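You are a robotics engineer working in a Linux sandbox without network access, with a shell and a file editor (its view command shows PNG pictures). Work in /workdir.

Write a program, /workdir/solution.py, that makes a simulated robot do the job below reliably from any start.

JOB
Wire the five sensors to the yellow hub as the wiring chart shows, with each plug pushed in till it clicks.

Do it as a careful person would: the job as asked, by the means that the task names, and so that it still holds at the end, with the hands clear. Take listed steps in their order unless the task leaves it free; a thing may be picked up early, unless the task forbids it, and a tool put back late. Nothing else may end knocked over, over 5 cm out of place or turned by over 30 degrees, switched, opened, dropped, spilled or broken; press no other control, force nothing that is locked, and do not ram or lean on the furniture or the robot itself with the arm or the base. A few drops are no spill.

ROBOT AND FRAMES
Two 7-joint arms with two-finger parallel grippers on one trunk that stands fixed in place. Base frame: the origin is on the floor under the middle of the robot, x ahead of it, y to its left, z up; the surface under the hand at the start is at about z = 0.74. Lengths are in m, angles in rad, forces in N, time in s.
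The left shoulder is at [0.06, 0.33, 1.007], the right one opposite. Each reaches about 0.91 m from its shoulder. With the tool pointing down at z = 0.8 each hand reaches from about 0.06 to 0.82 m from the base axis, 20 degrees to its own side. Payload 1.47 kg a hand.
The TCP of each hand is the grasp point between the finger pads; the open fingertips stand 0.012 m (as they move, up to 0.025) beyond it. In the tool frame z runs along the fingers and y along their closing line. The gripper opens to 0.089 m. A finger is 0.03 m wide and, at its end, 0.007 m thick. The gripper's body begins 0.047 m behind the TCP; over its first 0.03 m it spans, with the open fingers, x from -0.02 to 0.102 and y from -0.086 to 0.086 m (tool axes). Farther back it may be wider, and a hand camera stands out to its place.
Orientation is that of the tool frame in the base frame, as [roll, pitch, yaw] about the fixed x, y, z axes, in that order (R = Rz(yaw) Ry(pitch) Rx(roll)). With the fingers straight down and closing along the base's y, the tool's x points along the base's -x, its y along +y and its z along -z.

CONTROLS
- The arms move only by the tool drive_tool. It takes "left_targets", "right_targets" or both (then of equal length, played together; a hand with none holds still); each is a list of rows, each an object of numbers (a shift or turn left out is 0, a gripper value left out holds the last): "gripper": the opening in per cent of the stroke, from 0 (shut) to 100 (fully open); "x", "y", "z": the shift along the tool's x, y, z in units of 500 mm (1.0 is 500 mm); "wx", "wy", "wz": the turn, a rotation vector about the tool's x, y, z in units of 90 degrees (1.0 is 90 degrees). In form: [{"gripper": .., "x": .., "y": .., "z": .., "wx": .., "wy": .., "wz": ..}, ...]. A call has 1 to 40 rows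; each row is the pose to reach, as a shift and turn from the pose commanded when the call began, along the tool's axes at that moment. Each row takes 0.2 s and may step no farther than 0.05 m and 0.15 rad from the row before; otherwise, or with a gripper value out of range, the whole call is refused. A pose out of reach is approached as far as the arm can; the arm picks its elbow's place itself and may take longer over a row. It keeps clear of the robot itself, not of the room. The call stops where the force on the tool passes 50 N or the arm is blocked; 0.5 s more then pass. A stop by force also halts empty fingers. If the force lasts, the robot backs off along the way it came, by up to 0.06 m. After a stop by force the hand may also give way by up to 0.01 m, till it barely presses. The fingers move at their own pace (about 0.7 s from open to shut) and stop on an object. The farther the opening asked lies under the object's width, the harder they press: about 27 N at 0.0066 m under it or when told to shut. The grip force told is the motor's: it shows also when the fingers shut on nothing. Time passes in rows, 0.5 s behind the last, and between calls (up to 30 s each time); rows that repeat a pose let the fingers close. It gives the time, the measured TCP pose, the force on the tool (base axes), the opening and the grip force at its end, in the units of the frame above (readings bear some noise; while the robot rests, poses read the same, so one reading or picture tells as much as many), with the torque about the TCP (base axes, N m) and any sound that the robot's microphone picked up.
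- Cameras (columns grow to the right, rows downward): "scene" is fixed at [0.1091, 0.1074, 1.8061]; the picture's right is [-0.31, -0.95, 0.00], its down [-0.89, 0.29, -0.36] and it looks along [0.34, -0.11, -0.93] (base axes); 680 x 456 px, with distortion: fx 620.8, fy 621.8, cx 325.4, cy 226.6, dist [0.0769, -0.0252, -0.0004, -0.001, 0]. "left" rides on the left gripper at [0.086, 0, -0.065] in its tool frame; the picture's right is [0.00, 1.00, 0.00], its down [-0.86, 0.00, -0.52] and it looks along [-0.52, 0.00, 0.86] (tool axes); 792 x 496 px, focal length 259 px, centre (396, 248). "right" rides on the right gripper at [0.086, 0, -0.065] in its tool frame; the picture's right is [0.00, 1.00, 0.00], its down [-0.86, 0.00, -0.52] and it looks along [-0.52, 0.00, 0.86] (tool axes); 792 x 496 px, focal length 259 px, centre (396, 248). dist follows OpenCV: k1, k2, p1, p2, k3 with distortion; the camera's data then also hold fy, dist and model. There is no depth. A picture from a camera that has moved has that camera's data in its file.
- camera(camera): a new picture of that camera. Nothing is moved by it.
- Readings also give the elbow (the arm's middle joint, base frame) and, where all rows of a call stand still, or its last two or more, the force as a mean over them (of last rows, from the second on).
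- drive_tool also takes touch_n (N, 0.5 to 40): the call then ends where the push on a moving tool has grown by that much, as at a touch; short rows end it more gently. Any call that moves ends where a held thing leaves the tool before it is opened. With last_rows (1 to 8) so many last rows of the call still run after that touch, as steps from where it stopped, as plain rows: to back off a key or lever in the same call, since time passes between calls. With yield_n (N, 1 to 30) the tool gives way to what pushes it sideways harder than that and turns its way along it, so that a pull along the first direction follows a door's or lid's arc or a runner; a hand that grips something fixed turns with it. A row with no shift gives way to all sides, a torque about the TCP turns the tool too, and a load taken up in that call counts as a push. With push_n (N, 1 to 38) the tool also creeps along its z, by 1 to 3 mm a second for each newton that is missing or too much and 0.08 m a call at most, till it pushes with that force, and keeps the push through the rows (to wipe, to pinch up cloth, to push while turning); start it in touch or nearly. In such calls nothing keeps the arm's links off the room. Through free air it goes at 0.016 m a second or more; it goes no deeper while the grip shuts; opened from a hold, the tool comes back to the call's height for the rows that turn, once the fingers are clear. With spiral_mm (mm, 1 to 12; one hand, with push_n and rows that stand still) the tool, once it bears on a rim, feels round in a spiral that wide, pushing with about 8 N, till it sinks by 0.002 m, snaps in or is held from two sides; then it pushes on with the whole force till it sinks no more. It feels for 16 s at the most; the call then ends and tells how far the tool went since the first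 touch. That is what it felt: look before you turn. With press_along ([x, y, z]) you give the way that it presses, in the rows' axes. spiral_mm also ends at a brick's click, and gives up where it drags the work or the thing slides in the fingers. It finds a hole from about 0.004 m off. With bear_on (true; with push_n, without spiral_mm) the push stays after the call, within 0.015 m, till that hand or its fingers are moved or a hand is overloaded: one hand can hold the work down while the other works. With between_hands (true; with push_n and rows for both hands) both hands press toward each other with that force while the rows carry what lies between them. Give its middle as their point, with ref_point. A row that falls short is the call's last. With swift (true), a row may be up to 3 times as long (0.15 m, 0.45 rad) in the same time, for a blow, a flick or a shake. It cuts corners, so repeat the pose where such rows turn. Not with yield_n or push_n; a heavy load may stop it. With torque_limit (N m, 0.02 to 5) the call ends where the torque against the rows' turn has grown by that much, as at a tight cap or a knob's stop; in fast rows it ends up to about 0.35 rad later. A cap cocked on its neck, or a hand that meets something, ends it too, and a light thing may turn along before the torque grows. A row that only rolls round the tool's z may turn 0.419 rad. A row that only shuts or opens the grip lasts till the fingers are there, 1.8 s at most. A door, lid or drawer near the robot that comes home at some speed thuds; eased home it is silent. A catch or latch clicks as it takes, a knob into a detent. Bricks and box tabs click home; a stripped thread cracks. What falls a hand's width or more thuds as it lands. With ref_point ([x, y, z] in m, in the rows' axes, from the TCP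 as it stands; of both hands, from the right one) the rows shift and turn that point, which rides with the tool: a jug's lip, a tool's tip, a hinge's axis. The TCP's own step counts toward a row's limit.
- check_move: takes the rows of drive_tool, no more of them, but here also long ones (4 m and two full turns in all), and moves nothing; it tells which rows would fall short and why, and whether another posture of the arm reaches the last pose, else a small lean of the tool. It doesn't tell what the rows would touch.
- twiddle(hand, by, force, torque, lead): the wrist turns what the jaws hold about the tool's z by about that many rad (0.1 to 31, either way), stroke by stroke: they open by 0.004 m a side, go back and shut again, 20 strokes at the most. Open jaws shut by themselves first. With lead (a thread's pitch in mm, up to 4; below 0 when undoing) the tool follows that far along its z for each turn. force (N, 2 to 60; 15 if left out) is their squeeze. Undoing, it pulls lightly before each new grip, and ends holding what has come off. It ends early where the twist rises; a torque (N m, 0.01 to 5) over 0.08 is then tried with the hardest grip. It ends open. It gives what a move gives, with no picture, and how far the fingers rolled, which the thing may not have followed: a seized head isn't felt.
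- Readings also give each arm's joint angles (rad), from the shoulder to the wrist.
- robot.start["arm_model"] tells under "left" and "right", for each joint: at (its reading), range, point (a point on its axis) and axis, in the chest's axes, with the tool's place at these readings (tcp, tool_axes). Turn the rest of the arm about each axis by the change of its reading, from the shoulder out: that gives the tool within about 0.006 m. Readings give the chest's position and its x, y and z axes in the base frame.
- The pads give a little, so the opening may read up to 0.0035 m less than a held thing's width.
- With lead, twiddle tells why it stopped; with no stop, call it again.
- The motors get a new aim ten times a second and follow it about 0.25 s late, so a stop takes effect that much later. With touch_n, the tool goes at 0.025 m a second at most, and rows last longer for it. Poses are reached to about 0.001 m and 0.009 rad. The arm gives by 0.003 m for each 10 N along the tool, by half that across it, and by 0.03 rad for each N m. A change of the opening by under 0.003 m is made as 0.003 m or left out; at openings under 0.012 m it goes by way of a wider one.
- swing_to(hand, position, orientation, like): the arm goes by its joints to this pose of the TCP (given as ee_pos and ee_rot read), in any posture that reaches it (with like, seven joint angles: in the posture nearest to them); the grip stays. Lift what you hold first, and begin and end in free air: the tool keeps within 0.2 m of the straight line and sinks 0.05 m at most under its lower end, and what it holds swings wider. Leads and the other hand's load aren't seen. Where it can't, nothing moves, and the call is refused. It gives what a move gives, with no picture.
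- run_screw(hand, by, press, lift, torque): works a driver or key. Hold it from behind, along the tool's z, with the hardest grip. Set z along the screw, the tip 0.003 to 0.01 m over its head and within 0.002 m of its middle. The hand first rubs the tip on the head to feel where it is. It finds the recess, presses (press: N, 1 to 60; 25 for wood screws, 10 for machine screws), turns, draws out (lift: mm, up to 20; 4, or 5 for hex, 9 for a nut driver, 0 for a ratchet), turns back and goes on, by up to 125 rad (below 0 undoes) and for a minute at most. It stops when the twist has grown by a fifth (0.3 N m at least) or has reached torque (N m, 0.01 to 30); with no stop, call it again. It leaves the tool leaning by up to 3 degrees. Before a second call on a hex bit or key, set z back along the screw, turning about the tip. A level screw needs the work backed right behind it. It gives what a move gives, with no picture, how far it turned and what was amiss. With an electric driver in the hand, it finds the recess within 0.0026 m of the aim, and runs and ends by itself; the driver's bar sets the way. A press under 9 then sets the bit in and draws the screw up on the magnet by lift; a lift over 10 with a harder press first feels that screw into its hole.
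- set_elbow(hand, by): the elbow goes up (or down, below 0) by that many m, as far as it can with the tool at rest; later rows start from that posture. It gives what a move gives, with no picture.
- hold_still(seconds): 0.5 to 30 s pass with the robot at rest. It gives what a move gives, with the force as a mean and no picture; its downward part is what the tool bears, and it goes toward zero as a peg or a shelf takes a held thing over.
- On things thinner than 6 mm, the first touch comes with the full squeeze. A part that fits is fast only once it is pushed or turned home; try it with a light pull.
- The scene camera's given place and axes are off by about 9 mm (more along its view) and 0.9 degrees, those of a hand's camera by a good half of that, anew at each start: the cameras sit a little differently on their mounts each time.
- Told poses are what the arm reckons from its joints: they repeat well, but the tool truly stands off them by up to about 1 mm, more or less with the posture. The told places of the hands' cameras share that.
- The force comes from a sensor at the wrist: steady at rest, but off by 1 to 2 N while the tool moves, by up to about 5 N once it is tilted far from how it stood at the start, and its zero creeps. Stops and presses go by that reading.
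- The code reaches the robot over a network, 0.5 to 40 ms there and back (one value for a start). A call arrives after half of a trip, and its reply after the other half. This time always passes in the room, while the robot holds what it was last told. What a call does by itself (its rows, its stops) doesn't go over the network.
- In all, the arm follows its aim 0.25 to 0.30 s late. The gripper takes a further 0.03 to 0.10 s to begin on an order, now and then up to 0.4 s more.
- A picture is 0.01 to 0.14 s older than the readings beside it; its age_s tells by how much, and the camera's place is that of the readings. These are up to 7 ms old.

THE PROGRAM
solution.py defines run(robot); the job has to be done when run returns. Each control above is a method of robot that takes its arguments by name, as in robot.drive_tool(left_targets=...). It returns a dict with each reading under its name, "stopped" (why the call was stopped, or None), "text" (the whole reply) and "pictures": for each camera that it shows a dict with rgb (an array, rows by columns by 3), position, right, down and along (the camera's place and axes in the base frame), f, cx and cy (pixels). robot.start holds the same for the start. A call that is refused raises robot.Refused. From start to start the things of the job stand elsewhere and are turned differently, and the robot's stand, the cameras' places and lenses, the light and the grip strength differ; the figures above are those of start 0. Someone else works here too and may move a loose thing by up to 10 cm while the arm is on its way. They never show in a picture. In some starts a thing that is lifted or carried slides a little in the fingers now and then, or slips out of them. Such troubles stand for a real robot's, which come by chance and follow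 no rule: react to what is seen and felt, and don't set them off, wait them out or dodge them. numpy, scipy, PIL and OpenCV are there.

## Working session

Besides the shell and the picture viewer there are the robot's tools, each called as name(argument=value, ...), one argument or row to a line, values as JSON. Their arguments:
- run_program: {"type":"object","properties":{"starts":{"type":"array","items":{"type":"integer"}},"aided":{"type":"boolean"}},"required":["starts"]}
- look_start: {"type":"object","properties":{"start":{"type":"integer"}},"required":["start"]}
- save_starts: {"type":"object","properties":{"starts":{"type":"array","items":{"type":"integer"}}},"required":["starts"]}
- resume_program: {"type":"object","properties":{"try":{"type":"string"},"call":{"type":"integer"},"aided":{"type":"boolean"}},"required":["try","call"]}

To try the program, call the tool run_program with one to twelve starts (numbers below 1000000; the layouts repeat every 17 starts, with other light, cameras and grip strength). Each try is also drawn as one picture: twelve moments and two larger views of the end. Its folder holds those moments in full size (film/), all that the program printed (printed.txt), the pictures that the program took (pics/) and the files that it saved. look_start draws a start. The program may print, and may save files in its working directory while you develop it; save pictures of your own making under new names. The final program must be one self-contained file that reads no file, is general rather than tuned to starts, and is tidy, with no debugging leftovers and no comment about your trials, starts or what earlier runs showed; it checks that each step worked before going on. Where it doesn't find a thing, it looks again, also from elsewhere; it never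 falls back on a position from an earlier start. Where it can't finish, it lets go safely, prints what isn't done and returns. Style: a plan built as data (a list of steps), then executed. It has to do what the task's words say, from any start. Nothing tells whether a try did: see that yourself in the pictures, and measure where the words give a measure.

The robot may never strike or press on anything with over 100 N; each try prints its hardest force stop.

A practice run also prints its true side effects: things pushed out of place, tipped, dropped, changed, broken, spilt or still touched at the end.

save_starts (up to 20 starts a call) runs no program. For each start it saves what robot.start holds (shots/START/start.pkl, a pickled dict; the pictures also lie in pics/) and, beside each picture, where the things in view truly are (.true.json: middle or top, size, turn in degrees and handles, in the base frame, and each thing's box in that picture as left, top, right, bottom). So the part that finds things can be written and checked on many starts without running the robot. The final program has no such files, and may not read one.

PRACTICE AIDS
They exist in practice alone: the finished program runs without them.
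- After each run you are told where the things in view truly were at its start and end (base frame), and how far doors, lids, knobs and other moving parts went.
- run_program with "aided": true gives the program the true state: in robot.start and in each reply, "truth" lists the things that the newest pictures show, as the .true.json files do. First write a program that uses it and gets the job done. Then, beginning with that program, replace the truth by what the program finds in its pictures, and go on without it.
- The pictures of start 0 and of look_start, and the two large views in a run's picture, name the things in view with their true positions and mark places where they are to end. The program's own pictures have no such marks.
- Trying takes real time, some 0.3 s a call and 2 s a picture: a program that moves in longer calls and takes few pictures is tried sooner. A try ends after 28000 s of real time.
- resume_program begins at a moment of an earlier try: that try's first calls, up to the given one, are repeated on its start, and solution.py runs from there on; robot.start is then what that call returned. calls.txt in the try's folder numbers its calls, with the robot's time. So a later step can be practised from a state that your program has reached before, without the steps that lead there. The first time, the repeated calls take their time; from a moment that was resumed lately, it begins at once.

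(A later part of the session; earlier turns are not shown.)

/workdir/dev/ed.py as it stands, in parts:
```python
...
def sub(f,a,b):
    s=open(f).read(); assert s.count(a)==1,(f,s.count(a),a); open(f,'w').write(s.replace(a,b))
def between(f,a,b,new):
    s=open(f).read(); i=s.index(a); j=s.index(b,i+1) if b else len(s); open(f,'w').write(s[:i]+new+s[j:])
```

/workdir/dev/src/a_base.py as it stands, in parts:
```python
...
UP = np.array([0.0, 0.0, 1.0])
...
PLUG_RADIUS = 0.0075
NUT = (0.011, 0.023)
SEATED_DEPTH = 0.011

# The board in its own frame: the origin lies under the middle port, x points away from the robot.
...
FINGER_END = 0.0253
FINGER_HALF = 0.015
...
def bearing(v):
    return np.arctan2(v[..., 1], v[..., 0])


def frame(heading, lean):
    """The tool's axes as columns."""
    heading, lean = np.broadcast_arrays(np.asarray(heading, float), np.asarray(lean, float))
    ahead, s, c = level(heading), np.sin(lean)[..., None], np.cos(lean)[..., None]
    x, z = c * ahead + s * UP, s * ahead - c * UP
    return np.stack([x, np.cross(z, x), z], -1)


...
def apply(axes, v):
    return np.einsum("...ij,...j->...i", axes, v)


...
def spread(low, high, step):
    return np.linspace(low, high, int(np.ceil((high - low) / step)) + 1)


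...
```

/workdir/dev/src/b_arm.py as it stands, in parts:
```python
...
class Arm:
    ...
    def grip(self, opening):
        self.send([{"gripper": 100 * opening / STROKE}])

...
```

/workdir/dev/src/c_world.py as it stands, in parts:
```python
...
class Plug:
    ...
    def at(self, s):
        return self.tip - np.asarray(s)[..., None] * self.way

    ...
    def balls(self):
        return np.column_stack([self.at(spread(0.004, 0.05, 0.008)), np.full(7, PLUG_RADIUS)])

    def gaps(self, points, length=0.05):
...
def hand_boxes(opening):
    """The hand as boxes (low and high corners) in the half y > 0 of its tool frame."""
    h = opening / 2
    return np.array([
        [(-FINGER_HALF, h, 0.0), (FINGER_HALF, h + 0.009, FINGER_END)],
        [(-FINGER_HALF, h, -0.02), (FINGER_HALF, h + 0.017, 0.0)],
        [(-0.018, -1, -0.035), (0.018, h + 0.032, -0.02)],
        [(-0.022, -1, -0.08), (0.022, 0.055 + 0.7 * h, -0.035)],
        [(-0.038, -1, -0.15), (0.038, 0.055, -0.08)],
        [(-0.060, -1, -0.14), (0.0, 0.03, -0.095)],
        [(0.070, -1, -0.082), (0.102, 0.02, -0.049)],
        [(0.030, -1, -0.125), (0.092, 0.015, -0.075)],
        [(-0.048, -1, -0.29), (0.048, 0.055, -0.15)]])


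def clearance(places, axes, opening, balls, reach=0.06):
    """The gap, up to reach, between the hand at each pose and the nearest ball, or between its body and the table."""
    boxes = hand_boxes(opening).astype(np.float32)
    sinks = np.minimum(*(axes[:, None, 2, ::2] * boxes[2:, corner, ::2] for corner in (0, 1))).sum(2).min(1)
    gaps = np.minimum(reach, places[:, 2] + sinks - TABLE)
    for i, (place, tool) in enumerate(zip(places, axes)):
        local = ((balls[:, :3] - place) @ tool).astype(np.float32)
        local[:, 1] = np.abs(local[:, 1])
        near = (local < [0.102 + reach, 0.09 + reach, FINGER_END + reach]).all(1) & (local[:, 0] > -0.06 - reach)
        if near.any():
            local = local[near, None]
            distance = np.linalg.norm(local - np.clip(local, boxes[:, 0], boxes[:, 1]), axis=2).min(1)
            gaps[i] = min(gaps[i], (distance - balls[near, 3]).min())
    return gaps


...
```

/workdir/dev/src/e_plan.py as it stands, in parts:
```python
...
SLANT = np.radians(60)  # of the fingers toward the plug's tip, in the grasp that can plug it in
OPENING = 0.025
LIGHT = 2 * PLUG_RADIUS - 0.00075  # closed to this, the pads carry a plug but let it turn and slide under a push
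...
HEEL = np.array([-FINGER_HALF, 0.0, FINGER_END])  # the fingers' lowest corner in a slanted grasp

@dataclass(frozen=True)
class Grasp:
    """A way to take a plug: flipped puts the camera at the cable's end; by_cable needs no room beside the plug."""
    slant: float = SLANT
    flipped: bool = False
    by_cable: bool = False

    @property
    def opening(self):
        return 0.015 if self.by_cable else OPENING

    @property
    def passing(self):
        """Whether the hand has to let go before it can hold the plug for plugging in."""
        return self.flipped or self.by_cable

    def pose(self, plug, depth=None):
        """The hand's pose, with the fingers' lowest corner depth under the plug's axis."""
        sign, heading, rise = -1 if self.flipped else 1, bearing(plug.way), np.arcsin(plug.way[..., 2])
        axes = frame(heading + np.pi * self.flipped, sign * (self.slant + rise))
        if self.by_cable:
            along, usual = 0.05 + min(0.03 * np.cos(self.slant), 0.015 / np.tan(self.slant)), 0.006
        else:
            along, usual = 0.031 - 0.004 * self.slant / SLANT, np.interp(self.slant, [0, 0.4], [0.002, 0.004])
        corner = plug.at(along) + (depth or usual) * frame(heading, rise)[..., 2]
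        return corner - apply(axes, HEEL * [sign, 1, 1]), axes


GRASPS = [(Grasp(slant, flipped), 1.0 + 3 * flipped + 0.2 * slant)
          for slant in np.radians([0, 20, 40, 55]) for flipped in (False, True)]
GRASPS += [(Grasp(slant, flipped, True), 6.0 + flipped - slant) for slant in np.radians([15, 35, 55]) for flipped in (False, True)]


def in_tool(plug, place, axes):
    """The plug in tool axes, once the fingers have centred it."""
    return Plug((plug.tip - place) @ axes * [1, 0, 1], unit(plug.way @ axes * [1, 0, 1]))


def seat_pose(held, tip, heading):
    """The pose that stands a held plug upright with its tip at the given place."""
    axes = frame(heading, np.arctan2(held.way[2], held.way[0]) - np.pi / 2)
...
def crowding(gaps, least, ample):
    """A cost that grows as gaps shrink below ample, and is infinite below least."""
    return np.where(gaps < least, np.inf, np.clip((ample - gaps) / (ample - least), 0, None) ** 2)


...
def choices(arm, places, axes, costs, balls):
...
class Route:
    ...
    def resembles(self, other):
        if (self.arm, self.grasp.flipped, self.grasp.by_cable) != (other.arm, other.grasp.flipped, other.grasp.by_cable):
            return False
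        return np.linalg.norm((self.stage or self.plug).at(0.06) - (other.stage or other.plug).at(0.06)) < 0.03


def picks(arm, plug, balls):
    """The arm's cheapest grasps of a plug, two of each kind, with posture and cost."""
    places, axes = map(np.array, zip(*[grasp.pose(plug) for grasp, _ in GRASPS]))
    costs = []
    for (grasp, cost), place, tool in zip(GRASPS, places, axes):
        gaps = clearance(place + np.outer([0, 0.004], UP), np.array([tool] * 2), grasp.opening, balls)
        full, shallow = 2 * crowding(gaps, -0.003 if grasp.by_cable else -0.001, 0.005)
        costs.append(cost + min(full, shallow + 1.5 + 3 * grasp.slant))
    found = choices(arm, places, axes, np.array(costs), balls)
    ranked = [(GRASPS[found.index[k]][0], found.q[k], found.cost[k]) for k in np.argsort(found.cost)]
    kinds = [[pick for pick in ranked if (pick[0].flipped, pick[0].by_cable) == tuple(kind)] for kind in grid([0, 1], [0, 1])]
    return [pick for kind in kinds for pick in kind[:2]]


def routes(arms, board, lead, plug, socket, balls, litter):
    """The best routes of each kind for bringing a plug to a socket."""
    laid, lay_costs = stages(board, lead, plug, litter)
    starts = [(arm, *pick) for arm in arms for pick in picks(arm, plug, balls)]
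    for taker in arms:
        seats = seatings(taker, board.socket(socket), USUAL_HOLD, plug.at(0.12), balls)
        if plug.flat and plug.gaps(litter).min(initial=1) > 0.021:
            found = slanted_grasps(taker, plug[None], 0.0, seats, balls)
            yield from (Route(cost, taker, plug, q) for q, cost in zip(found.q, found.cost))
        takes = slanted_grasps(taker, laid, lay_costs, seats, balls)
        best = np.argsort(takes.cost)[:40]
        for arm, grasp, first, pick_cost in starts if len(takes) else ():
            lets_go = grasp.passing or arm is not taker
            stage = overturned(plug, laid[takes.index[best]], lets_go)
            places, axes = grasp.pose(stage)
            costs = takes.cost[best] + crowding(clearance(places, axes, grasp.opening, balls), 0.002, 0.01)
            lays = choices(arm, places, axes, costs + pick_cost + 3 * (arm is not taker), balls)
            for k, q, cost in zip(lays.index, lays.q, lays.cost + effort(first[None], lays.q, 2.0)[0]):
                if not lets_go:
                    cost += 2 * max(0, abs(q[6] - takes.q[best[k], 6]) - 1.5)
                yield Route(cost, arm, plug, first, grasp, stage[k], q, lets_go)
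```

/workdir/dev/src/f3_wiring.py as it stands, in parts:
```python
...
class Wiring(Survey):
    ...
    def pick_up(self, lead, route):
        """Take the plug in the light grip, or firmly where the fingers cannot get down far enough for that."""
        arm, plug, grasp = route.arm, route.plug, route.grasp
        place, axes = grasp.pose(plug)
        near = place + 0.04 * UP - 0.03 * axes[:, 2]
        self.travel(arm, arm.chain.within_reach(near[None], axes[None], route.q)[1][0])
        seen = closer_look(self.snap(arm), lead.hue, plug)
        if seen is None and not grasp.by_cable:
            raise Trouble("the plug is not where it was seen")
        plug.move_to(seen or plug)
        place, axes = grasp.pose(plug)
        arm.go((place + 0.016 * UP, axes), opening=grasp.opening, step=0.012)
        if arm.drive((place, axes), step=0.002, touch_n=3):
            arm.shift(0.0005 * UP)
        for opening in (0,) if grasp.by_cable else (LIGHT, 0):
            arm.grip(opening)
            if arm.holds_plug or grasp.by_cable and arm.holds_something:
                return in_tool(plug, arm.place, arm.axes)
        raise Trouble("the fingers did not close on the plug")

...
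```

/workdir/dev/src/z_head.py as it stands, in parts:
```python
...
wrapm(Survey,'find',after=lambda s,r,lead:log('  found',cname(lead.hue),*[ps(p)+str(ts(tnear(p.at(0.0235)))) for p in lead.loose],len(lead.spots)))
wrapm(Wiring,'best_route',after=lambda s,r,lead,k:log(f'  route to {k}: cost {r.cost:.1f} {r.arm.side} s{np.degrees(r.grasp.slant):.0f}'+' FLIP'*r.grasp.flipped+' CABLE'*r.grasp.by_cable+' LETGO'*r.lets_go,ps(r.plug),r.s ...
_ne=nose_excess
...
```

View /workdir/tmp/a.png

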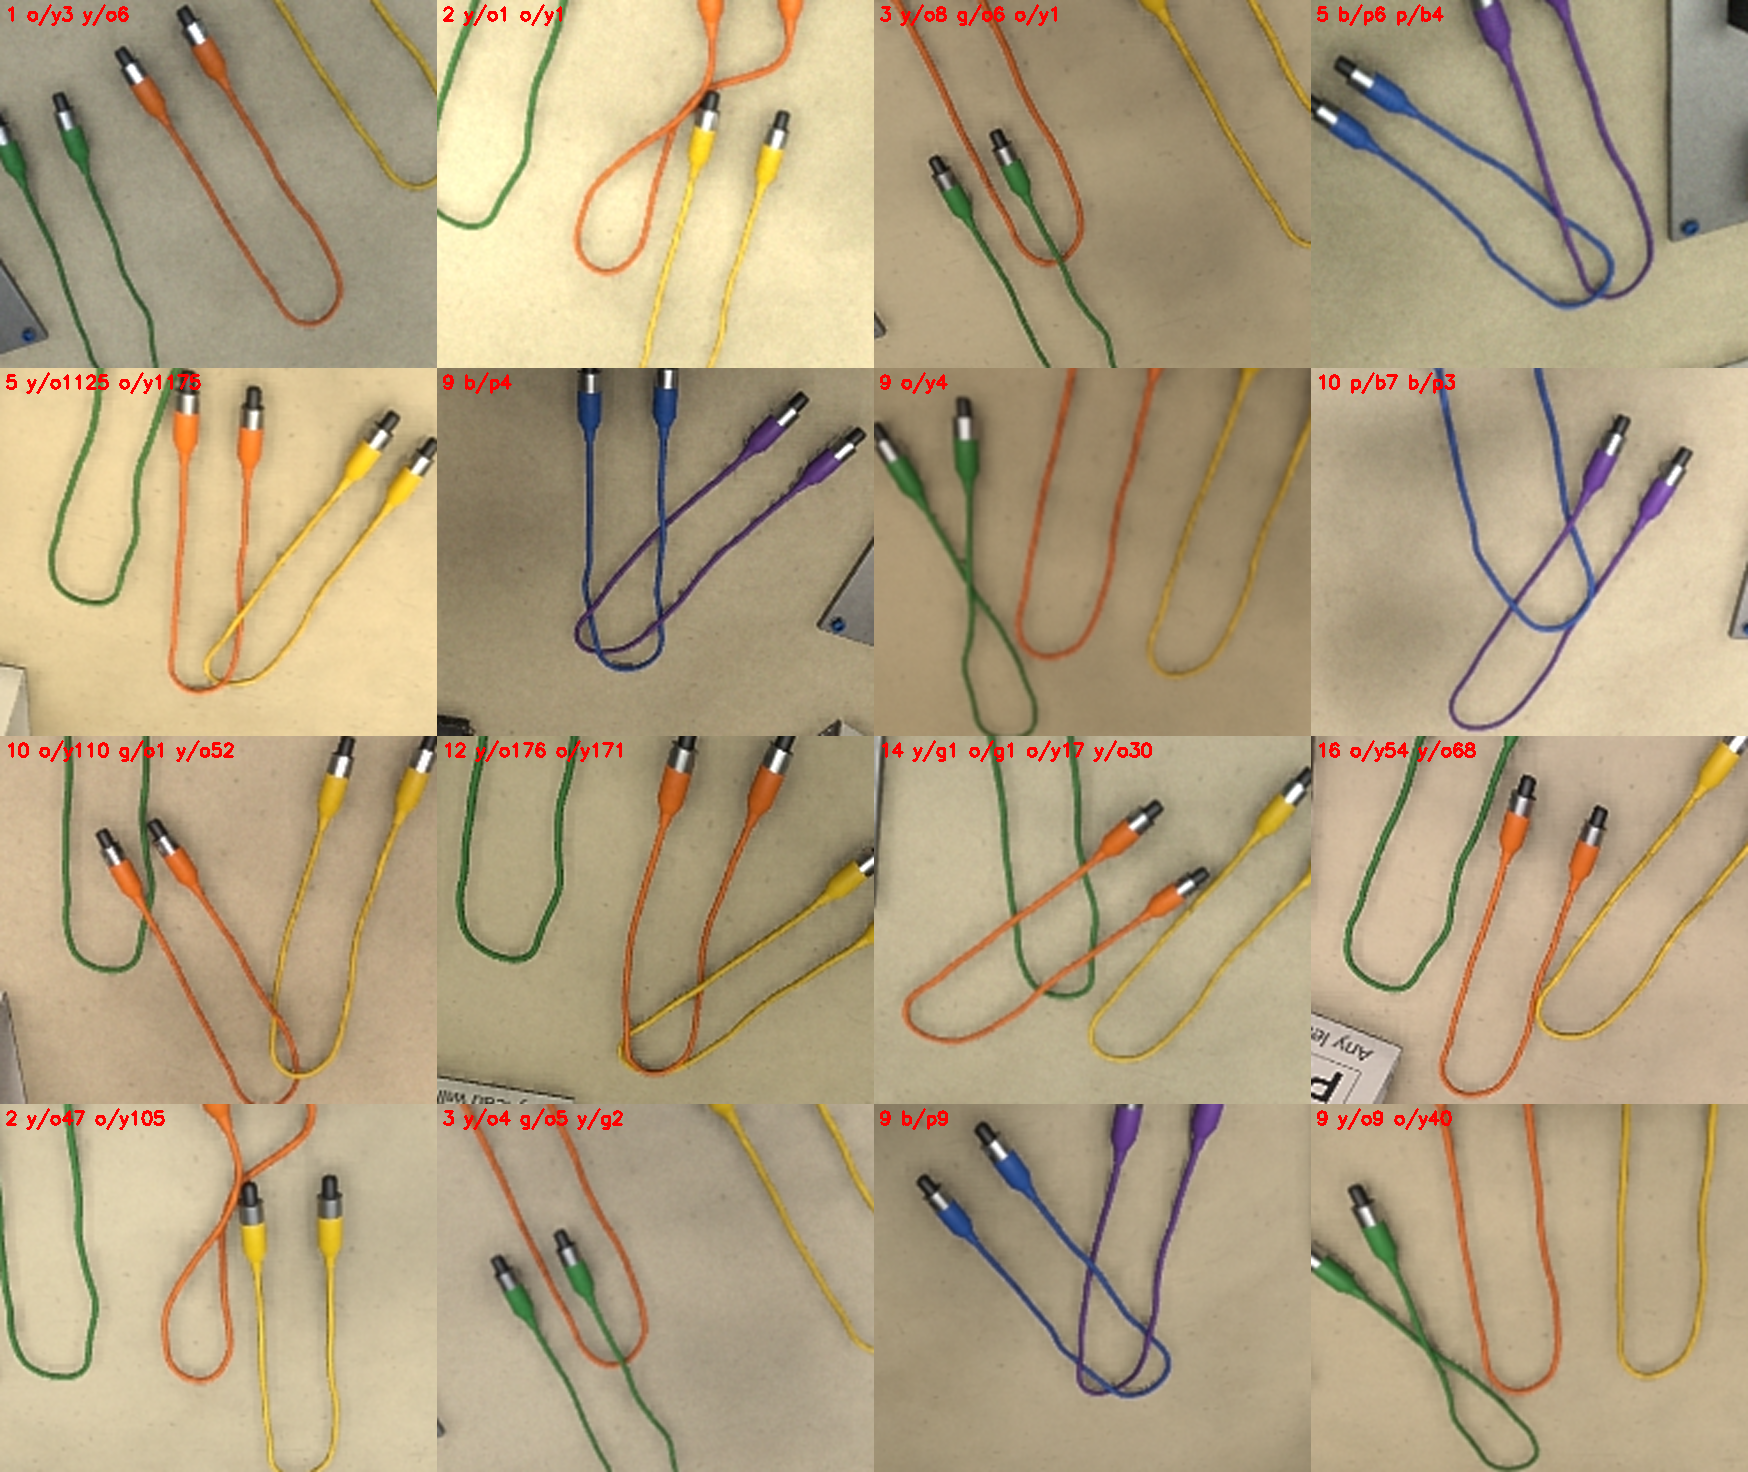

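```bash
cd /workdir/dev; python3 - <<'E'
from ed import *
between('e_plan.py','@dataclass(frozen=True)\nclass Grasp','def in_tool','''@dataclass(frozen=True)
class Grasp:
    """A way to take a plug: by its body or, where the fingers have no room beside that, by its nose or cable.
    Flipped puts the camera at the cable's end; aside moves the fingers off centre."""
    slant: float = SLANT
    flipped: bool = False
    part: str = "body"
    aside: float = 0.0

    @property
    def opening(self):
        return dict(body=OPENING, nose=0.017, cable=0.015)[self.part]

    @property
    def kind(self):
        return self.flipped, self.part

    @property
    def cost(self):
        if self.part == "body":
            return 1 + 3 * self.flipped + 0.2 * self.slant + 200 * abs(self.aside)
        return 6 + self.flipped - self.slant + 200 * abs(self.aside)

    def pose(self, plug, depth=None):
        """The hand's pose, with the fingers' lowest corner depth under the plug's axis."""
        sign, heading, rise = -1 if self.flipped else 1, bearing(plug.way), np.arcsin(plug.way[..., 2])
        along, usual = dict(body=(0.031 - 0.004 * self.slant / SLANT, np.interp(self.slant, [0, 0.4], [0.002, 0.004])),
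                            nose=(0.0105 - 0.011 * np.tan(self.slant), 0.004),
                            cable=(0.083 - 0.022 * self.slant, 0.006))[self.part]
        corner = plug.at(along) + apply(frame(heading, rise), [0, self.aside, depth or usual])
        axes = frame(heading + np.pi * self.flipped, sign * (self.slant + rise))
        return corner - apply(axes, HEEL * [sign, 1, 1]), axes


GRASPS = [Grasp(np.radians(slant), flipped, part, aside)
          for part, slants, play in (("body", (0, 20, 40, 55), 0.0033), ("nose", (10, 25), 0.0025), ("cable", (15, 35, 55), 0.003))
          for slant in slants for flipped in (False, True) for aside in (0, -play, play)]


''')
sub('e_plan.py','''        if (self.arm, self.grasp.flipped, self.grasp.by_cable) != (other.arm, other.grasp.flipped, other.grasp.by_cable):
''','''        if (self.arm, self.grasp.kind, self.stage is None) != (other.arm, other.grasp.kind, other.stage is None):
''')
between('e_plan.py','def picks(','def routes','''def picks(arm, plug, balls):
    """The arm's cheapest grasps of a plug, two of each kind, with posture and cost."""
    places, axes = map(np.array, zip(*[grasp.pose(plug) for grasp in GRASPS]))
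    costs, best = [], {}
    for grasp, place, tool in zip(GRASPS, places, axes):
        gaps = clearance(place + np.outer([0, 0.004], UP), np.array([tool] * 2), grasp.opening, balls)
        full, shallow = 2 * crowding(gaps, -0.001, 0.005)
        costs.append(grasp.cost + min(full, shallow + 1.5 + 3 * grasp.slant))
    found = choices(arm, places, axes, np.array(costs), balls)
    for k in np.argsort(found.cost):
        best.setdefault(GRASPS[found.index[k]].kind, []).append((GRASPS[found.index[k]], found.q[k], found.cost[k]))
    return [pick for ranked in best.values() for pick in ranked[:2]]


''')
sub('e_plan.py','lets_go = grasp.passing or arm is not taker','lets_go = grasp.kind != Grasp().kind or arm is not taker')
sub('f3_wiring.py','if seen is None and not grasp.by_cable:','if seen is None and grasp.part == "body":')
sub('f3_wiring.py','''        for opening in (0,) if grasp.by_cable else (LIGHT, 0):
            arm.grip(opening)
            if arm.holds_plug or grasp.by_cable and arm.holds_something:
''','''        for opening in (LIGHT, 0) if grasp.part == "body" else (0,):
            arm.grip(opening)
            if arm.holds_plug if grasp.part == "body" else arm.holds_something:
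''')
sub('c_world.py','''        return np.column_stack([self.at(spread(0.004, 0.05, 0.008)), np.full(7, PLUG_RADIUS)])
''','''        return np.column_stack([self.at(OUTLINE[:, 0]), OUTLINE[:, 1]])
''')
sub('a_base.py','''SEATED_DEPTH = 0.011
''','''OUTLINE = np.array([(4, 4.5), (9, 4.5), (17, 7.5), (23, 7.5), (29, 7.5), (35, 7.5), (41, 7.5), (50, 3)]) / 1000  # as balls
SEATED_DEPTH = 0.011
''')
sub('c_world.py','''        [(-FINGER_HALF, h, 0.0), (FINGER_HALF, h + 0.009, FINGER_END)],
''','''        [(-FINGER_HALF, h, 0.012), (FINGER_HALF, h + 0.0075, FINGER_END)],
        [(-FINGER_HALF, h, 0.0), (FINGER_HALF, h + 0.009, 0.012)],
''')
sub('c_world.py','boxes[2:, corner, ::2]','boxes[3:, corner, ::2]')
sub('z_head.py',"' CABLE'*r.grasp.by_cable","(' '+r.grasp.part.upper())*(r.grasp.part!='body')+' ASIDE'*bool(r.grasp.aside)")
E
./build.sh z_head.py; python3 t_r3.py
```

```text
1676 /workdir/solution.py
6.082150363214831 left Grasp(slant=np.float64(0.6981317007977318), flipped=False, part='body', aside=-0.0033) [0.508 0.281 0.747] [0.547 0.4   0.747] 140.0 0.7400844097137451
6.145564338460309 left Grasp(slant=np.float64(0.6981317007977318), flipped=False, part='body', aside=-0.0033) [0.508 0.281 0.747] [0.601 0.41  0.747] 119.99999999999999 1.4722394943237305
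6.4987754779510105 left Grasp(slant=np.float64(0.6981317007977318), flipped=False, part='body', aside=-0.0033) [0.508 0.281 0.747] [0.654 0.42  0.747] 100.0 2.2099640369415283
8.434463389187462 right Grasp(slant=np.float64(0.4363323129985824), flipped=False, part='nose', aside=0) [ 0.636 -0.316  0.747] [ 0.63  -0.439  0.747] -108.02140913183166 1.1608562469482422
8.460800302087616 right Grasp(slant=np.float64(0.4363323129985824), flipped=False, part='nose', aside=0) [ 0.636 -0.316  0.747] [ 0.67  -0.439  0.747] -108.02140913183166 2.3130669593811035
8.534182200464222 right Grasp(slant=np.float64(0.4363323129985824), flipped=False, part='nose', aside=0) [ 0.636 -0.316  0.747] [ 0.576 -0.439  0.747] -108.02140913183166 3.462944507598877
34 [7 5 9 6 8] 35 [7 5 9 6 8] 36 [7 5 9 6 8] 37 [7 5 9 6 8] 39 [7 5 9 6 8] 43 [7 5 9 6 8] 44 [7 5 9 6 8] 46 [7 5 9 6 8] 48 [7 5 9 6 8] 50 [7 5 9 6 8] 2 [7 5 9 6 8] 3 [7 5 9 6 8] 9 [7 5 9 6 8] 13 [7 5 9 6 8] 14 [7 5 9 6 8] 0 [7 5 9 6 8] 3 [7 5 9 6 8] 9 [7 5 9 6 8] 13 [7 5 9 6 8] 
```

run_program(
  starts=[52,54,55,56,57,58,59,60,61,63,65,66],
  aided=true,
)

```text
start 52: the program ran to its end; ended at 958 s after 628 calls; force stops 1, the hardest at 50 N; side effects: none; picture: runs/020_start52/film.png
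truly, at the start (base frame, m): yellow lead middle [0.513, 0.473, 0.743]; yellow plug middle [0.378, 0.454, 0.747], turned -72.0 degrees; yellow plug middle [0.392, 0.41, 0.747], turned -72.0 degrees; orange lead middle [0.599, 0.38, 0.743]; orange plug middle [0.462, 0.379, 0.747], turned -80.0 degrees; orange plug middle [0.47, 0.334, 0.747], turned -80.0 degrees; green lead middle [0.611, 0.237, 0.743]; green plug middle [0.481, 0.278, 0.747], turned -98.0 degrees; green plug middle [0.475, 0.233, 0.747], turned -98.0 degrees; purple lead middle [0.656, -0.199, 0.743]; purple plug middle [0.521, -0.218, 0.747], turned -74.0 degrees; purple plug middle [0.536, -0.262, 0.747], turned -71.0 degrees; blue lead middle [0.522, -0.364, 0.743]; blue plug middle [0.39, -0.332, 0.747], turned -94.0 degrees; blue plug middle [0.387, -0.377, 0.747], turned -94.0 degrees
truly, at the end (base frame, m): yellow lead middle [0.481, 0.114, 0.829]; yellow plug middle [0.594, 0.1, 0.796], turned -59.0 degrees; yellow plug middle [0.484, 0.069, 0.8], turned 76.0 degrees; orange lead middle [0.478, 0.058, 0.817]; orange plug middle [0.594, 0.001, 0.796], turned 59.0 degrees; orange plug middle [0.484, 0.136, 0.8], turned 42.0 degrees; green lead middle [0.514, 0.023, 0.806]; green plug middle [0.485, -0.069, 0.8], turned 29.0 degrees; green plug middle [0.594, 0.05, 0.796], turned -9.0 degrees; purple lead middle [0.503, -0.108, 0.823]; purple plug middle [0.484, -0.136, 0.8], turned 171.0 degrees; purple plug middle [0.595, -0.05, 0.796], turned 5.0 degrees; blue lead middle [0.496, -0.086, 0.806]; blue plug middle [0.485, -0.001, 0.8], turned 71.0 degrees; blue plug middle [0.594, -0.1, 0.796], turned 170.0 degrees

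start 54: the program ran to its end; ended at 1932 s after 1305 calls; force stops 0; side effects: sw blue lead a on the floor; sw blue lead b on the floor; picture: runs/020_start54/film.png
truly, at the start (base frame, m): yellow lead middle [0.676, 0.501, 0.743]; yellow plug middle [0.54, 0.486, 0.747], turned -74.0 degrees; yellow plug middle [0.553, 0.442, 0.747], turned -74.0 degrees; orange lead middle [0.62, 0.333, 0.743]; orange plug middle [0.485, 0.351, 0.747], turned -88.0 degrees; orange plug middle [0.487, 0.305, 0.747], turned -88.0 degrees; green lead middle [0.767, 0.312, 0.744]; green plug middle [0.632, 0.329, 0.748], turned -88.0 degrees; green plug middle [0.634, 0.284, 0.747], turned -87.0 degrees; purple lead middle [0.657, -0.215, 0.743]; purple plug middle [0.519, -0.232, 0.747], turned -64.0 degrees; purple plug middle [0.539, -0.272, 0.747], turned -64.0 degrees; blue lead middle [0.641, -0.396, 0.743]; blue plug middle [0.513, -0.352, 0.747], turned -99.0 degrees; blue plug middle [0.505, -0.397, 0.747], turned -99.0 degrees
truly, at the end (base frame, m): yellow lead middle [0.659, 0.113, 0.814]; yellow plug middle [0.584, 0.068, 0.8], turned -54.0 degrees; yellow plug middle [0.694, 0.1, 0.796], turned 149.0 degrees; orange lead middle [0.62, 0.036, 0.805]; orange plug middle [0.694, 0.05, 0.796], turned -130.0 degrees; orange plug middle [0.584, -0.068, 0.8], turned 95.0 degrees; green lead middle [0.625, 0.091, 0.809]; green plug middle [0.584, 0.136, 0.8], turned 41.0 degrees; green plug middle [0.694, 0.0, 0.796], turned 84.0 degrees; purple lead middle [0.606, -0.104, 0.821]; purple plug middle [0.584, 0.0, 0.8], turned 166.0 degrees; purple plug middle [0.694, -0.1, 0.796], turned -161.0 degrees; blue lead middle [0.427, -0.238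, 0.016]; blue plug middle [0.484, -0.334, 0.008], turned 162.0 degrees; blue plug middle [0.532, -0.282, 0.008], turned -153.0 degrees

start 55: the program ran to its end; ended at 804 s after 512 calls; force stops 0; side effects: none; picture: runs/020_start55/film.png
truly, at the start (base frame, m): yellow lead middle [0.556, 0.389, 0.743]; yellow plug middle [0.438, 0.458, 0.747], turned -111.0 degrees; yellow plug middle [0.422, 0.415, 0.747], turned -111.0 degrees; orange lead middle [0.534, 0.325, 0.743]; orange plug middle [0.405, 0.369, 0.747], turned -99.0 degrees; orange plug middle [0.398, 0.324, 0.747], turned -99.0 degrees; green lead middle [0.679, 0.23, 0.743]; green plug middle [0.546, 0.258, 0.747], turned -92.0 degrees; green plug middle [0.545, 0.212, 0.747], turned -92.0 degrees; purple lead middle [0.535, -0.263, 0.743]; purple plug middle [0.411, -0.207, 0.747], turned -105.0 degrees; purple plug middle [0.4, -0.251, 0.747], turned -105.0 degrees; blue lead middle [0.655, -0.287, 0.744]; blue plug middle [0.52, -0.311, 0.747], turned -72.0 degrees; blue plug middle [0.536, -0.352, 0.747], turned -71.0 degrees
truly, at the end (base frame, m): yellow lead middle [0.532, 0.108, 0.808]; yellow plug middle [0.484, 0.069, 0.8], turned 126.0 degrees; yellow plug middle [0.594, 0.1, 0.796], turned 109.0 degrees; orange lead middle [0.499, 0.031, 0.835]; orange plug middle [0.594, 0.001, 0.796], turned -75.0 degrees; orange plug middle [0.484, 0.136, 0.8], turned 42.0 degrees; green lead middle [0.499, 0.04, 0.808]; green plug middle [0.485, -0.068, 0.8], turned -55.0 degrees; green plug middle [0.594, 0.05, 0.796], turned 11.0 degrees; purple lead middle [0.491, -0.099, 0.81]; purple plug middle [0.594, -0.1, 0.796], turned 149.0 degrees; purple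 plug middle [0.485, 0.0, 0.8], turned -153.0 degrees; blue lead middle [0.515, -0.13, 0.809]; blue plug middle [0.484, -0.136, 0.8], turned 167.0 degrees; blue plug middle [0.593, -0.049, 0.796], turned 72.0 degrees

start 56: the program ran to its end; ended at 810 s after 554 calls; force stops 0; side effects: none; picture: runs/020_start56/film.png
truly, at the start (base frame, m): yellow lead middle [0.599, 0.348, 0.744]; yellow plug middle [0.471, 0.393, 0.747], turned -100.0 degrees; yellow plug middle [0.464, 0.361, 0.747], turned -103.0 degrees; orange lead middle [0.613, 0.293, 0.744]; orange plug middle [0.479, 0.287, 0.747], turned -78.0 degrees; orange plug middle [0.483, 0.248, 0.747], turned -80.0 degrees; green lead middle [0.555, 0.209, 0.743]; green plug middle [0.418, 0.234, 0.747], turned -83.0 degrees; green plug middle [0.424, 0.189, 0.747], turned -82.0 degrees; purple lead middle [0.57, -0.278, 0.744]; purple plug middle [0.433, -0.29, 0.747], turned -77.0 degrees; purple plug middle [0.444, -0.322, 0.747], turned -78.0 degrees; blue lead middle [0.577, -0.33, 0.744]; blue plug middle [0.46, -0.391, 0.747], turned -52.0 degrees; blue plug middle [0.472, -0.418, 0.747], turned -55.0 degrees
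truly, at the end (base frame, m): yellow lead middle [0.523, 0.075, 0.814]; yellow plug middle [0.594, 0.05, 0.796], turned -139.0 degrees; yellow plug middle [0.483, 0.017, 0.802], turned -99.0 degrees; orange lead middle [0.559, 0.066, 0.823]; orange plug middle [0.594, -0.049, 0.796], turned -40.0 degrees; orange plug middle [0.483, 0.086, 0.8], turned 40.0 degrees; green lead middle [0.501, -0.011, 0.818]; green plug middle [0.484, -0.118, 0.8], turned -85.0 degrees; green plug middle [0.594, 0.0, 0.796], turned 2.0 degrees; purple lead middle [0.494, -0.134, 0.815]; purple plug middle [0.484, -0.05, 0.8], turned -21.0 degrees; purple plug middle [0.594, -0.15, 0.796], turned 128.0 degrees; blue lead middle [0.512, -0.142, 0.819]; blue plug middle [0.484, -0.186, 0.8], turned 98.0 degrees; blue plug middle [0.594, -0.1, 0.796], turned -99.0 degrees

start 57: the program ran to its end; ended at 1536 s after 1026 calls; force stops 0; side effects: none; picture: runs/020_start57/film.png
truly, at the start (base frame, m): yellow lead middle [0.68, 0.479, 0.743]; yellow plug middle [0.545, 0.5, 0.747], turned -89.0 degrees; yellow plug middle [0.546, 0.454, 0.747], turned -89.0 degrees; orange lead middle [0.674, 0.394, 0.743]; orange plug middle [0.538, 0.377, 0.747], turned -73.0 degrees; orange plug middle [0.552, 0.333, 0.747], turned -73.0 degrees; green lead middle [0.637, 0.285, 0.743]; green plug middle [0.502, 0.269, 0.747], turned -74.0 degrees; green plug middle [0.514, 0.226, 0.747], turned -74.0 degrees; purple lead middle [0.725, -0.231, 0.743]; purple plug middle [0.589, -0.245, 0.747], turned -74.0 degrees; purple plug middle [0.602, -0.289, 0.747], turned -74.0 degrees; blue lead middle [0.616, -0.305, 0.743]; blue plug middle [0.479, -0.321, 0.747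], turned -52.0 degrees; blue plug middle [0.508, -0.357, 0.747], turned -52.0 degrees
truly, at the end (base frame, m): yellow lead middle [0.664, 0.102, 0.801]; yellow plug middle [0.584, 0.069, 0.8], turned 38.0 degrees; yellow plug middle [0.694, 0.1, 0.796], turned 150.0 degrees; orange lead middle [0.784, 0.02, 0.8]; orange plug middle [0.694, 0.001, 0.796], turned -164.0 degrees; orange plug middle [0.748, 0.143, 0.747], turned -140.0 degrees; green lead middle [0.625, -0.043, 0.8]; green plug middle [0.694, 0.05, 0.796], turned -18.0 degrees; green plug middle [0.584, -0.068, 0.8], turned 111.0 degrees; purple lead middle [0.612, -0.008, 0.806]; purple plug middle [0.694, -0.1, 0.796], turned -149.0 degrees; purple plug middle [0.585, 0.0, 0.8], turned -88.0 degrees; blue lead middle [0.582, -0.067, 0.821]; blue plug middle [0.694, -0.05, 0.796], turned -156.0 degrees; blue plug middle [0.584, -0.137, 0.801], turned 148.0 degrees

start 58: the program ran to its end; ended at 970 s after 638 calls; force stops 0; side effects: none; picture: runs/020_start58/film.png
truly, at the start (base frame, m): yellow lead middle [0.54, 0.361, 0.748]; yellow plug middle [0.451, 0.461, 0.747], turned -129.0 degrees; yellow plug middle [0.422, 0.425, 0.747], turned -129.0 degrees; orange lead middle [0.65, 0.409, 0.743]; orange plug middle [0.517, 0.378, 0.747], turned -67.0 degrees; orange plug middle [0.535, 0.336, 0.747], turned -67.0 degrees; green lead middle [0.586, 0.299, 0.743]; green plug middle [0.45, 0.292, 0.747], turned -77.0 degrees; green plug middle [0.46, 0.248, 0.747], turned -77.0 degrees; purple lead middle [0.608, -0.221, 0.743]; purple plug middle [0.472, -0.216, 0.747], turned -83.0 degrees; purple plug middle [0.478, -0.261, 0.747], turned -83.0 degrees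; blue lead middle [0.553, -0.382, 0.743]; blue plug middle [0.431, -0.322, 0.747], turned -107.0 degrees; blue plug middle [0.418, -0.366, 0.747], turned -107.0 degrees; wiring chart middle [0.816, -0.115, 0.873], turned -92.0 degrees
truly, at the end (base frame, m): yellow lead middle [0.537, 0.128, 0.797]; yellow plug middle [0.594, 0.1, 0.796], turned 65.0 degrees; yellow plug middle [0.484, 0.068, 0.801], turned -36.0 degrees; orange lead middle [0.578, 0.107, 0.812]; orange plug middle [0.594, -0.001, 0.796], turned -54.0 degrees; orange plug middle [0.484, 0.137, 0.8], turned 15.0 degrees; green lead middle [0.5, 0.042, 0.807]; green plug middle [0.485, -0.069, 0.8], turned -86.0 degrees; green plug middle [0.594, 0.051, 0.796], turned 7.0 degrees; purple lead middle [0.496, -0.046, 0.859]; purple plug middle [0.484, -0.136, 0.8], turned 148.0 degrees; purple plug middle [0.593, -0.049, 0.796], turned -41.0 degrees; blue lead middle [0.496, -0.092, 0.819]; blue plug middle [0.485, 0.0, 0.8], turned 49.0 degrees; blue plug middle [0.594, -0.099, 0.796], turned 171.0 degrees

start 59: the program ran to its end; ended at 836 s after 549 calls; force stops 0; side effects: none; picture: runs/020_start59/film.png
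truly, at the start (base frame, m): yellow lead middle [0.731, 0.451, 0.744]; yellow plug middle [0.596, 0.429, 0.747], turned -71.0 degrees; yellow plug middle [0.611, 0.386, 0.747], turned -71.0 degrees; orange lead middle [0.672, 0.405, 0.743]; orange plug middle [0.542, 0.362, 0.747], turned -62.0 degrees; orange plug middle [0.564, 0.322, 0.747], turned -62.0 degrees; green lead middle [0.747, 0.251, 0.743]; green plug middle [0.633, 0.283, 0.747], turned -88.0 degrees; green plug middle [0.635, 0.238, 0.747], turned -88.0 degrees; purple lead middle [0.757, -0.208, 0.743]; purple plug middle [0.622, -0.228, 0.747], turned -72.0 degrees; purple plug middle [0.636, -0.272, 0.747], turned -72.0 degrees; blue lead middle [0.697, -0.368, 0.743]; blue plug middle [0.561, -0.356, 0.747], turned -86.0 degrees; blue plug middle [0.564, -0.402, 0.747], turned -86.0 degrees
truly, at the end (base frame, m): yellow lead middle [0.644, 0.129, 0.809]; yellow plug middle [0.694, 0.1, 0.796], turned 149.0 degrees; yellow plug middle [0.584, 0.068, 0.801], turned -7.0 degrees; orange lead middle [0.68, 0.107, 0.815]; orange plug middle [0.694, 0.0, 0.796], turned -95.0 degrees; orange plug middle [0.584, 0.135, 0.8], turned 17.0 degrees; green lead middle [0.642, -0.044, 0.807]; green plug middle [0.584, -0.067, 0.8], turned -40.0 degrees; green plug middle [0.694, 0.05, 0.796], turned -45.0 degrees; purple lead middle [0.597, -0.099, 0.821]; purple plug middle [0.694, -0.099, 0.797], turned -171.0 degrees; purple plug middle [0.584, 0.0, 0.8], turned -80.0 degrees; blue lead middle [0.659, -0.152, 0.808]; blue plug middle [0.584, -0.136, 0.8], turned 148.0 degrees; blue plug middle [0.694, -0.05, 0.796], turned -64.0 degrees

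start 60: the program ran to its end; ended at 1831 s after 1427 calls; force stops 0; side effects: sw orange lead a on the floor; sw orange lead b on the floor; picture: runs/020_start60/film.png
truly, at the start (base frame, m): yellow lead middle [0.571, 0.332, 0.743]; yellow plug middle [0.436, 0.349, 0.747], turned -87.0 degrees; yellow plug middle [0.438, 0.304, 0.747], turned -87.0 degrees; orange lead middle [0.587, 0.236, 0.743]; orange plug middle [0.452, 0.252, 0.747], turned -87.0 degrees; orange plug middle [0.454, 0.207, 0.747], turned -87.0 degrees; green lead middle [0.682, 0.195, 0.745]; green plug middle [0.551, 0.158, 0.747], turned 104.0 degrees; green plug middle [0.578, 0.12, 0.748], turned 131.0 degrees; purple lead middle [0.673, -0.409, 0.745]; purple plug middle [0.55, -0.339, 0.747], turned -112.0 degrees; purple plug middle [0.543, -0.384, 0.747], turned -111.0 degrees; blue lead middle [0.683, -0.437, 0.745]; blue plug middle [0.547, -0.459, 0.748], turned -71.0 degrees; blue plug middle [0.566, -0.503, 0.747], turned -72.0 degrees
truly, at the end (base frame, m): yellow lead middle [0.556, -0.061, 0.809]; yellow plug middle [0.644, -0.1, 0.796], turned 162.0 degrees; yellow plug middle [0.534, 0.036, 0.8], turned 20.0 degrees; orange lead middle [0.276, 0.219, 0.005]; orange plug middle [0.249, 0.026, 0.008], turned 40.0 degrees; green lead middle [0.56, -0.11, 0.816]; green plug middle [0.534, -0.167, 0.8], turned 140.0 degrees; green plug middle [0.645, -0.05, 0.796], turned 134.0 degrees; purple lead middle [0.558, -0.16, 0.853]; purple plug middle [0.644, -0.2, 0.796], turned 149.0 degrees; purple plug middle [0.534, -0.1, 0.8], turned -176.0 degrees; blue lead middle [0.562, -0.089, 0.84]; blue plug middle [0.644, 0.0, 0.796], turned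 -5.0 degrees; blue plug middle [0.534, -0.033, 0.8], turned -32.0 degrees

start 61: the program ran to its end; ended at 1222 s after 869 calls; force stops 0; side effects: none; picture: runs/020_start61/film.png
truly, at the start (base frame, m): yellow lead middle [0.626, 0.312, 0.744]; yellow plug middle [0.484, 0.314, 0.747], turned -86.0 degrees; yellow plug middle [0.503, 0.269, 0.747], turned -84.0 degrees; orange lead middle [0.687, 0.267, 0.744]; orange plug middle [0.582, 0.189, 0.747], turned -40.0 degrees; orange plug middle [0.601, 0.157, 0.747], turned -47.0 degrees; green lead middle [0.592, 0.146, 0.743]; green plug middle [0.456, 0.138, 0.747], turned -77.0 degrees; green plug middle [0.466, 0.094, 0.747], turned -77.0 degrees; purple lead middle [0.679, -0.474, 0.743]; purple plug middle [0.567, -0.397, 0.747], turned -114.0 degrees; purple plug middle [0.549, -0.437, 0.748], turned -111.0 degrees; blue lead middle [0.583, -0.485, 0.744]; blue plug middle [0.438, -0.498, 0.747], turned -75.0 degrees; blue plug middle [0.47, -0.544, 0.747], turned -80.0 degrees
truly, at the end (base frame, m): yellow lead middle [0.57, -0.027, 0.815]; yellow plug middle [0.644, -0.149, 0.796], turned 1.0 degrees; yellow plug middle [0.534, -0.014, 0.8], turned -30.0 degrees; orange lead middle [0.553, -0.028, 0.804]; orange plug middle [0.644, -0.05, 0.796], turned 109.0 degrees; orange plug middle [0.526, -0.116, 0.767], turned -132.0 degrees; green lead middle [0.554, -0.112, 0.807]; green plug middle [0.535, -0.218, 0.8], turned -26.0 degrees; green plug middle [0.644, -0.1, 0.796], turned -49.0 degrees; purple lead middle [0.555, -0.251, 0.811]; purple plug middle [0.644, -0.251, 0.796], turned -154.0 degrees; purple plug middle [0.534, -0.15, 0.8], turned -153.0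 degrees; blue lead middle [0.559, -0.278, 0.815]; blue plug middle [0.534, -0.287, 0.8], turned 149.0 degrees; blue plug middle [0.644, -0.2, 0.796], turned 156.0 degrees

start 63: the program ran to its end; ended at 912 s after 627 calls; force stops 0; side effects: none; picture: runs/020_start63/film.png
truly, at the start (base frame, m): yellow lead middle [0.688, 0.287, 0.744]; yellow plug middle [0.581, 0.373, 0.747], turned -120.0 degrees; yellow plug middle [0.561, 0.335, 0.747], turned -117.0 degrees; orange lead middle [0.67, 0.244, 0.744]; orange plug middle [0.528, 0.264, 0.747], turned -94.0 degrees; orange plug middle [0.545, 0.215, 0.747], turned -91.0 degrees; green lead middle [0.611, 0.132, 0.743]; green plug middle [0.477, 0.159, 0.747], turned -91.0 degrees; green plug middle [0.476, 0.113, 0.747], turned -91.0 degrees; purple lead middle [0.702, -0.319, 0.743]; purple plug middle [0.567, -0.339, 0.747], turned -72.0 degrees; purple plug middle [0.581, -0.382, 0.748], turned -71.0 degrees; blue lead middle [0.632, -0.391, 0.743]; blue plug middle [0.501, -0.357, 0.747], turned -95.0 degrees; blue plug middle [0.497, -0.403, 0.747], turned -95.0 degrees
truly, at the end (base frame, m): yellow lead middle [0.668, 0.003, 0.813]; yellow plug middle [0.694, 0.0, 0.796], turned 154.0 degrees; yellow plug middle [0.585, -0.032, 0.8], turned 128.0 degrees; orange lead middle [0.683, 0.0, 0.812]; orange plug middle [0.694, -0.099, 0.796], turned -152.0 degrees; orange plug middle [0.584, 0.036, 0.8], turned -32.0 degrees; green lead middle [0.668, -0.097, 0.813]; green plug middle [0.694, -0.05, 0.796], turned -72.0 degrees; green plug middle [0.583, -0.168, 0.8], turned -116.0 degrees; purple lead middle [0.598, -0.102, 0.853]; purple plug middle [0.693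, -0.199, 0.796], turned -139.0 degrees; purple plug middle [0.584, -0.1, 0.8], turned -55.0 degrees; blue lead middle [0.618, -0.218, 0.814]; blue plug middle [0.694, -0.15, 0.796], turned 86.0 degrees; blue plug middle [0.584, -0.236, 0.8], turned 170.0 degrees

start 65: the program ran to its end; ended at 937 s after 631 calls; force stops 0; side effects: none; picture: runs/020_start65/film.png
truly, at the start (base frame, m): yellow lead middle [0.755, 0.241, 0.743]; yellow plug middle [0.636, 0.309, 0.747], turned -112.0 degrees; yellow plug middle [0.621, 0.266, 0.747], turned -110.0 degrees; orange lead middle [0.793, 0.125, 0.746]; orange plug middle [0.697, 0.221, 0.748], turned -124.0 degrees; orange plug middle [0.668, 0.181, 0.747], turned -122.0 degrees; green lead middle [0.715, 0.136, 0.743]; green plug middle [0.579, 0.117, 0.747], turned -73.0 degrees; green plug middle [0.594, 0.075, 0.747], turned -74.0 degrees; purple lead middle [0.67, -0.416, 0.743]; purple plug middle [0.538, -0.384, 0.747], turned -94.0 degrees; purple plug middle [0.535, -0.43, 0.747], turned -94.0 degrees; blue lead middle [0.706, -0.483, 0.743]; blue plug middle [0.57, -0.478, 0.747], turned -82.0 degrees; blue plug middle [0.576, -0.523, 0.747], turned -82.0 degrees
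truly, at the end (base frame, m): yellow lead middle [0.649, -0.122, 0.825]; yellow plug middle [0.744, -0.15, 0.796], turned 171.0 degrees; yellow plug middle [0.634, -0.014, 0.8], turned -21.0 degrees; orange lead middle [0.686, -0.065, 0.806]; orange plug middle [0.634, -0.081, 0.8], turned 87.0 degrees; orange plug middle [0.744, -0.049, 0.796], turned -172.0 degrees; green lead middle [0.666, -0.125, 0.869]; green plug middle [0.633, -0.218, 0.8], turned 156.0 degrees; green plug middle [0.744, -0.1, 0.797], turned -101.0 degrees; purple lead middle [0.647, -0.236, 0.807]; purple plug middle [0.634, -0.15, 0.8], turned 23.0 degrees; purple plug middle [0.744, -0.249, 0.796], turned -172.0 degrees; blue lead middle [0.652, -0.263, 0.808]; blue plug middle [0.634, -0.286, 0.8], turned 127.0 degrees; blue plug middle [0.744, -0.199, 0.796], turned 35.0 degrees

start 66: the program ran to its end; ended at 1301 s after 875 calls; force stops 0; side effects: none; picture: runs/020_start66/film.png
truly, at the start (base frame, m): yellow lead middle [0.681, 0.396, 0.743]; yellow plug middle [0.546, 0.377, 0.747], turned -72.0 degrees; yellow plug middle [0.56, 0.334, 0.747], turned -72.0 degrees; orange lead middle [0.725, 0.18, 0.743]; orange plug middle [0.606, 0.246, 0.747], turned -109.0 degrees; orange plug middle [0.591, 0.203, 0.747], turned -109.0 degrees; green lead middle [0.615, 0.211, 0.749]; green plug middle [0.482, 0.186, 0.747], turned -67.0 degrees; green plug middle [0.499, 0.144, 0.747], turned -67.0 degrees; purple lead middle [0.699, -0.446, 0.746]; purple plug middle [0.603, -0.349, 0.747], turned -127.0 degrees; purple plug middle [0.58, -0.383, 0.747], turned -121.0 degrees; blue lead middle [0.702, -0.47, 0.744]; blue plug middle [0.566,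 -0.438, 0.747], turned -99.0 degrees; blue plug middle [0.571, -0.482, 0.747], turned -99.0 degrees
truly, at the end (base frame, m): yellow lead middle [0.633, 0.054, 0.85]; yellow plug middle [0.584, -0.032, 0.8], turned -75.0 degrees; yellow plug middle [0.694, 0.0, 0.796], turned -91.0 degrees; orange lead middle [0.479, 0.074, 0.725]; orange plug middle [0.584, 0.036, 0.8], turned -8.0 degrees; green lead middle [0.628, -0.065, 0.793]; green plug middle [0.583, -0.168, 0.8], turned 131.0 degrees; green plug middle [0.694, -0.05, 0.796], turned -70.0 degrees; purple lead middle [0.606, -0.206, 0.811]; purple plug middle [0.694, -0.2, 0.796], turned -161.0 degrees; purple plug middle [0.585, -0.1, 0.8], turned -154.0 degrees; blue lead middle [0.606, -0.231, 0.813]; blue plug middle [0.584, -0.236, 0.8], turned 148.0 degrees; blue plug middle [0.694, -0.15, 0.796], turned 166.0 degrees
```

```bash
cd /workdir; for s in 52 54 55 56 57 58 59 60 61 63 65 66; do echo "== $s: $(grep -h '^>>' runs/020_start$s/log.txt | grep -v 'done:' | sed 's/>> //; s/^[^:]*: //' | sort | uniq -c | sort -rn | awk '{$1=$1};1' | tr '\n' ';')"; done; grep -h "nose" runs/020_*/log.txt | awk '{print $4, $2}' | sort -n | awk '{a[$1]=a[$1]" "$2} END{for(k in a) print k":"a[k]}' | sort -n | cut -c1-200; grep -c Traceback runs/020_*/log.txt | grep -v ":0"; grep -h "!!" runs/020_*/log.txt | cut -c1-110 | sed 's/row [0-9]*//; s/(left hand)//; s/(right hand)//' | sort | uniq -c
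```

```text
== 52: 2 the plug did not click;1 the right hand fell short (stopped in row 6 (right hand): the force on the tool passed its limit at 50 N (the readings are from after the stop); the commanded pose is now the measured one);1 the plug does not sit right in the fingers;1 the plug did not find the hole;
== 54: 22 no loose plug of the lead is in sight;2 the plug does not sit right in the fingers;2 the plug does not lie flat in the fingers;1 there is no room for a second view;1 the right hand fell short (stopped in row 3 (right hand): the held thing left the tool; the commanded pose is now the measured one);1 sensor 5 from the left;1 port 4;
== 55: 3 the plug does not sit right in the fingers;
== 56: 1 the plug did not find the hole;
== 57: 4 the plug did not find the hole;3 the plug slid out of the fingers;2 the plug did not click;1 the plug met no socket;1 the plug does not sit right in the fingers;1 the fingers did not close on the plug;1 sensor 3 from the left is empty again;1 sensor 1 from the left is empty again;1 sensor 1 from the left;
== 58: 2 the plug does not come to lie within reach;1 the plug is not where it was seen;1 the plug does not sit right in the fingers;1 the plug did not click;
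== 59: 1 the plug did not click;1 the fingers did not close on the plug;
== 60: 30 no loose plug of the lead is in sight;2 the plug does not sit right in the fingers;1 sensor 5 from the left;1 port 4;
== 61: 10 no loose plug of the lead is in sight;3 the plug does not sit right in the fingers;1 the plug slid out of the fingers;1 the fingers did not close on the plug;1 sensor 2 from the left;
== 63: 4 the plug slid out of the fingers;1 the plug does not sit right in the fingers;1 sensor 3 from the left is empty again;
== 65: 2 the fingers did not close on the plug;1 the right hand fell short (stopped in row 3 (right hand): the held thing left the tool; the commanded pose is now the measured one);1 the plug did not find the hole;1 the plug did not click;
== 66: 12 no loose plug of the lead is in sight;1 the plug slid out of the fingers;1 the plug does not sit right in the fingers;1 port 3;
81: -3.3
86: -2.2
89: -0.0 -0.6 -0.9 -1.0 -1.4 -1.7
90: -0.0 -0.0 -0.1 -0.1 -0.1 -0.1 -0.2 -0.2 -0.2 -0.2 -0.2 -0.2 -0.2 -0.2 -0.2 -0.2 -0.3 -0.3 -0.3 -0.3 -0.3 -0.3 -0.3 -0.3 -0.3 -0.3 -0.4 -0.4 -0.4 -0.4 -0.4 -0.4 -0.4 -0.4 -0.4 -0.4 -0.4 -0.4 -0.4 -
91: 0.1
92: 0.2
93: -0.3 0.3 0.4 0.5
96: 1.1 1.4
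97: 1.9
98: 1.7
101: 3.1
102: 2.0 2.7
103: 3.0
104: 2.3 2.4
      1      !! drive_tool None stopped in  : the force on the tool passed its limit at 50 N (the rea
      7      !! drive_tool None stopped in  : the held thing left the tool; the commanded pose is now
      4      !! drive_tool None stopped in  : the held thing left the tool; the commanded pose is now 
      2      !! drive_tool pop None
      1      !! drive_tool thud None
      1      !! drive_tool thud, thud, thud None
      1      !! swing_to pop, thud None
      1      !! swing_to thud None
```

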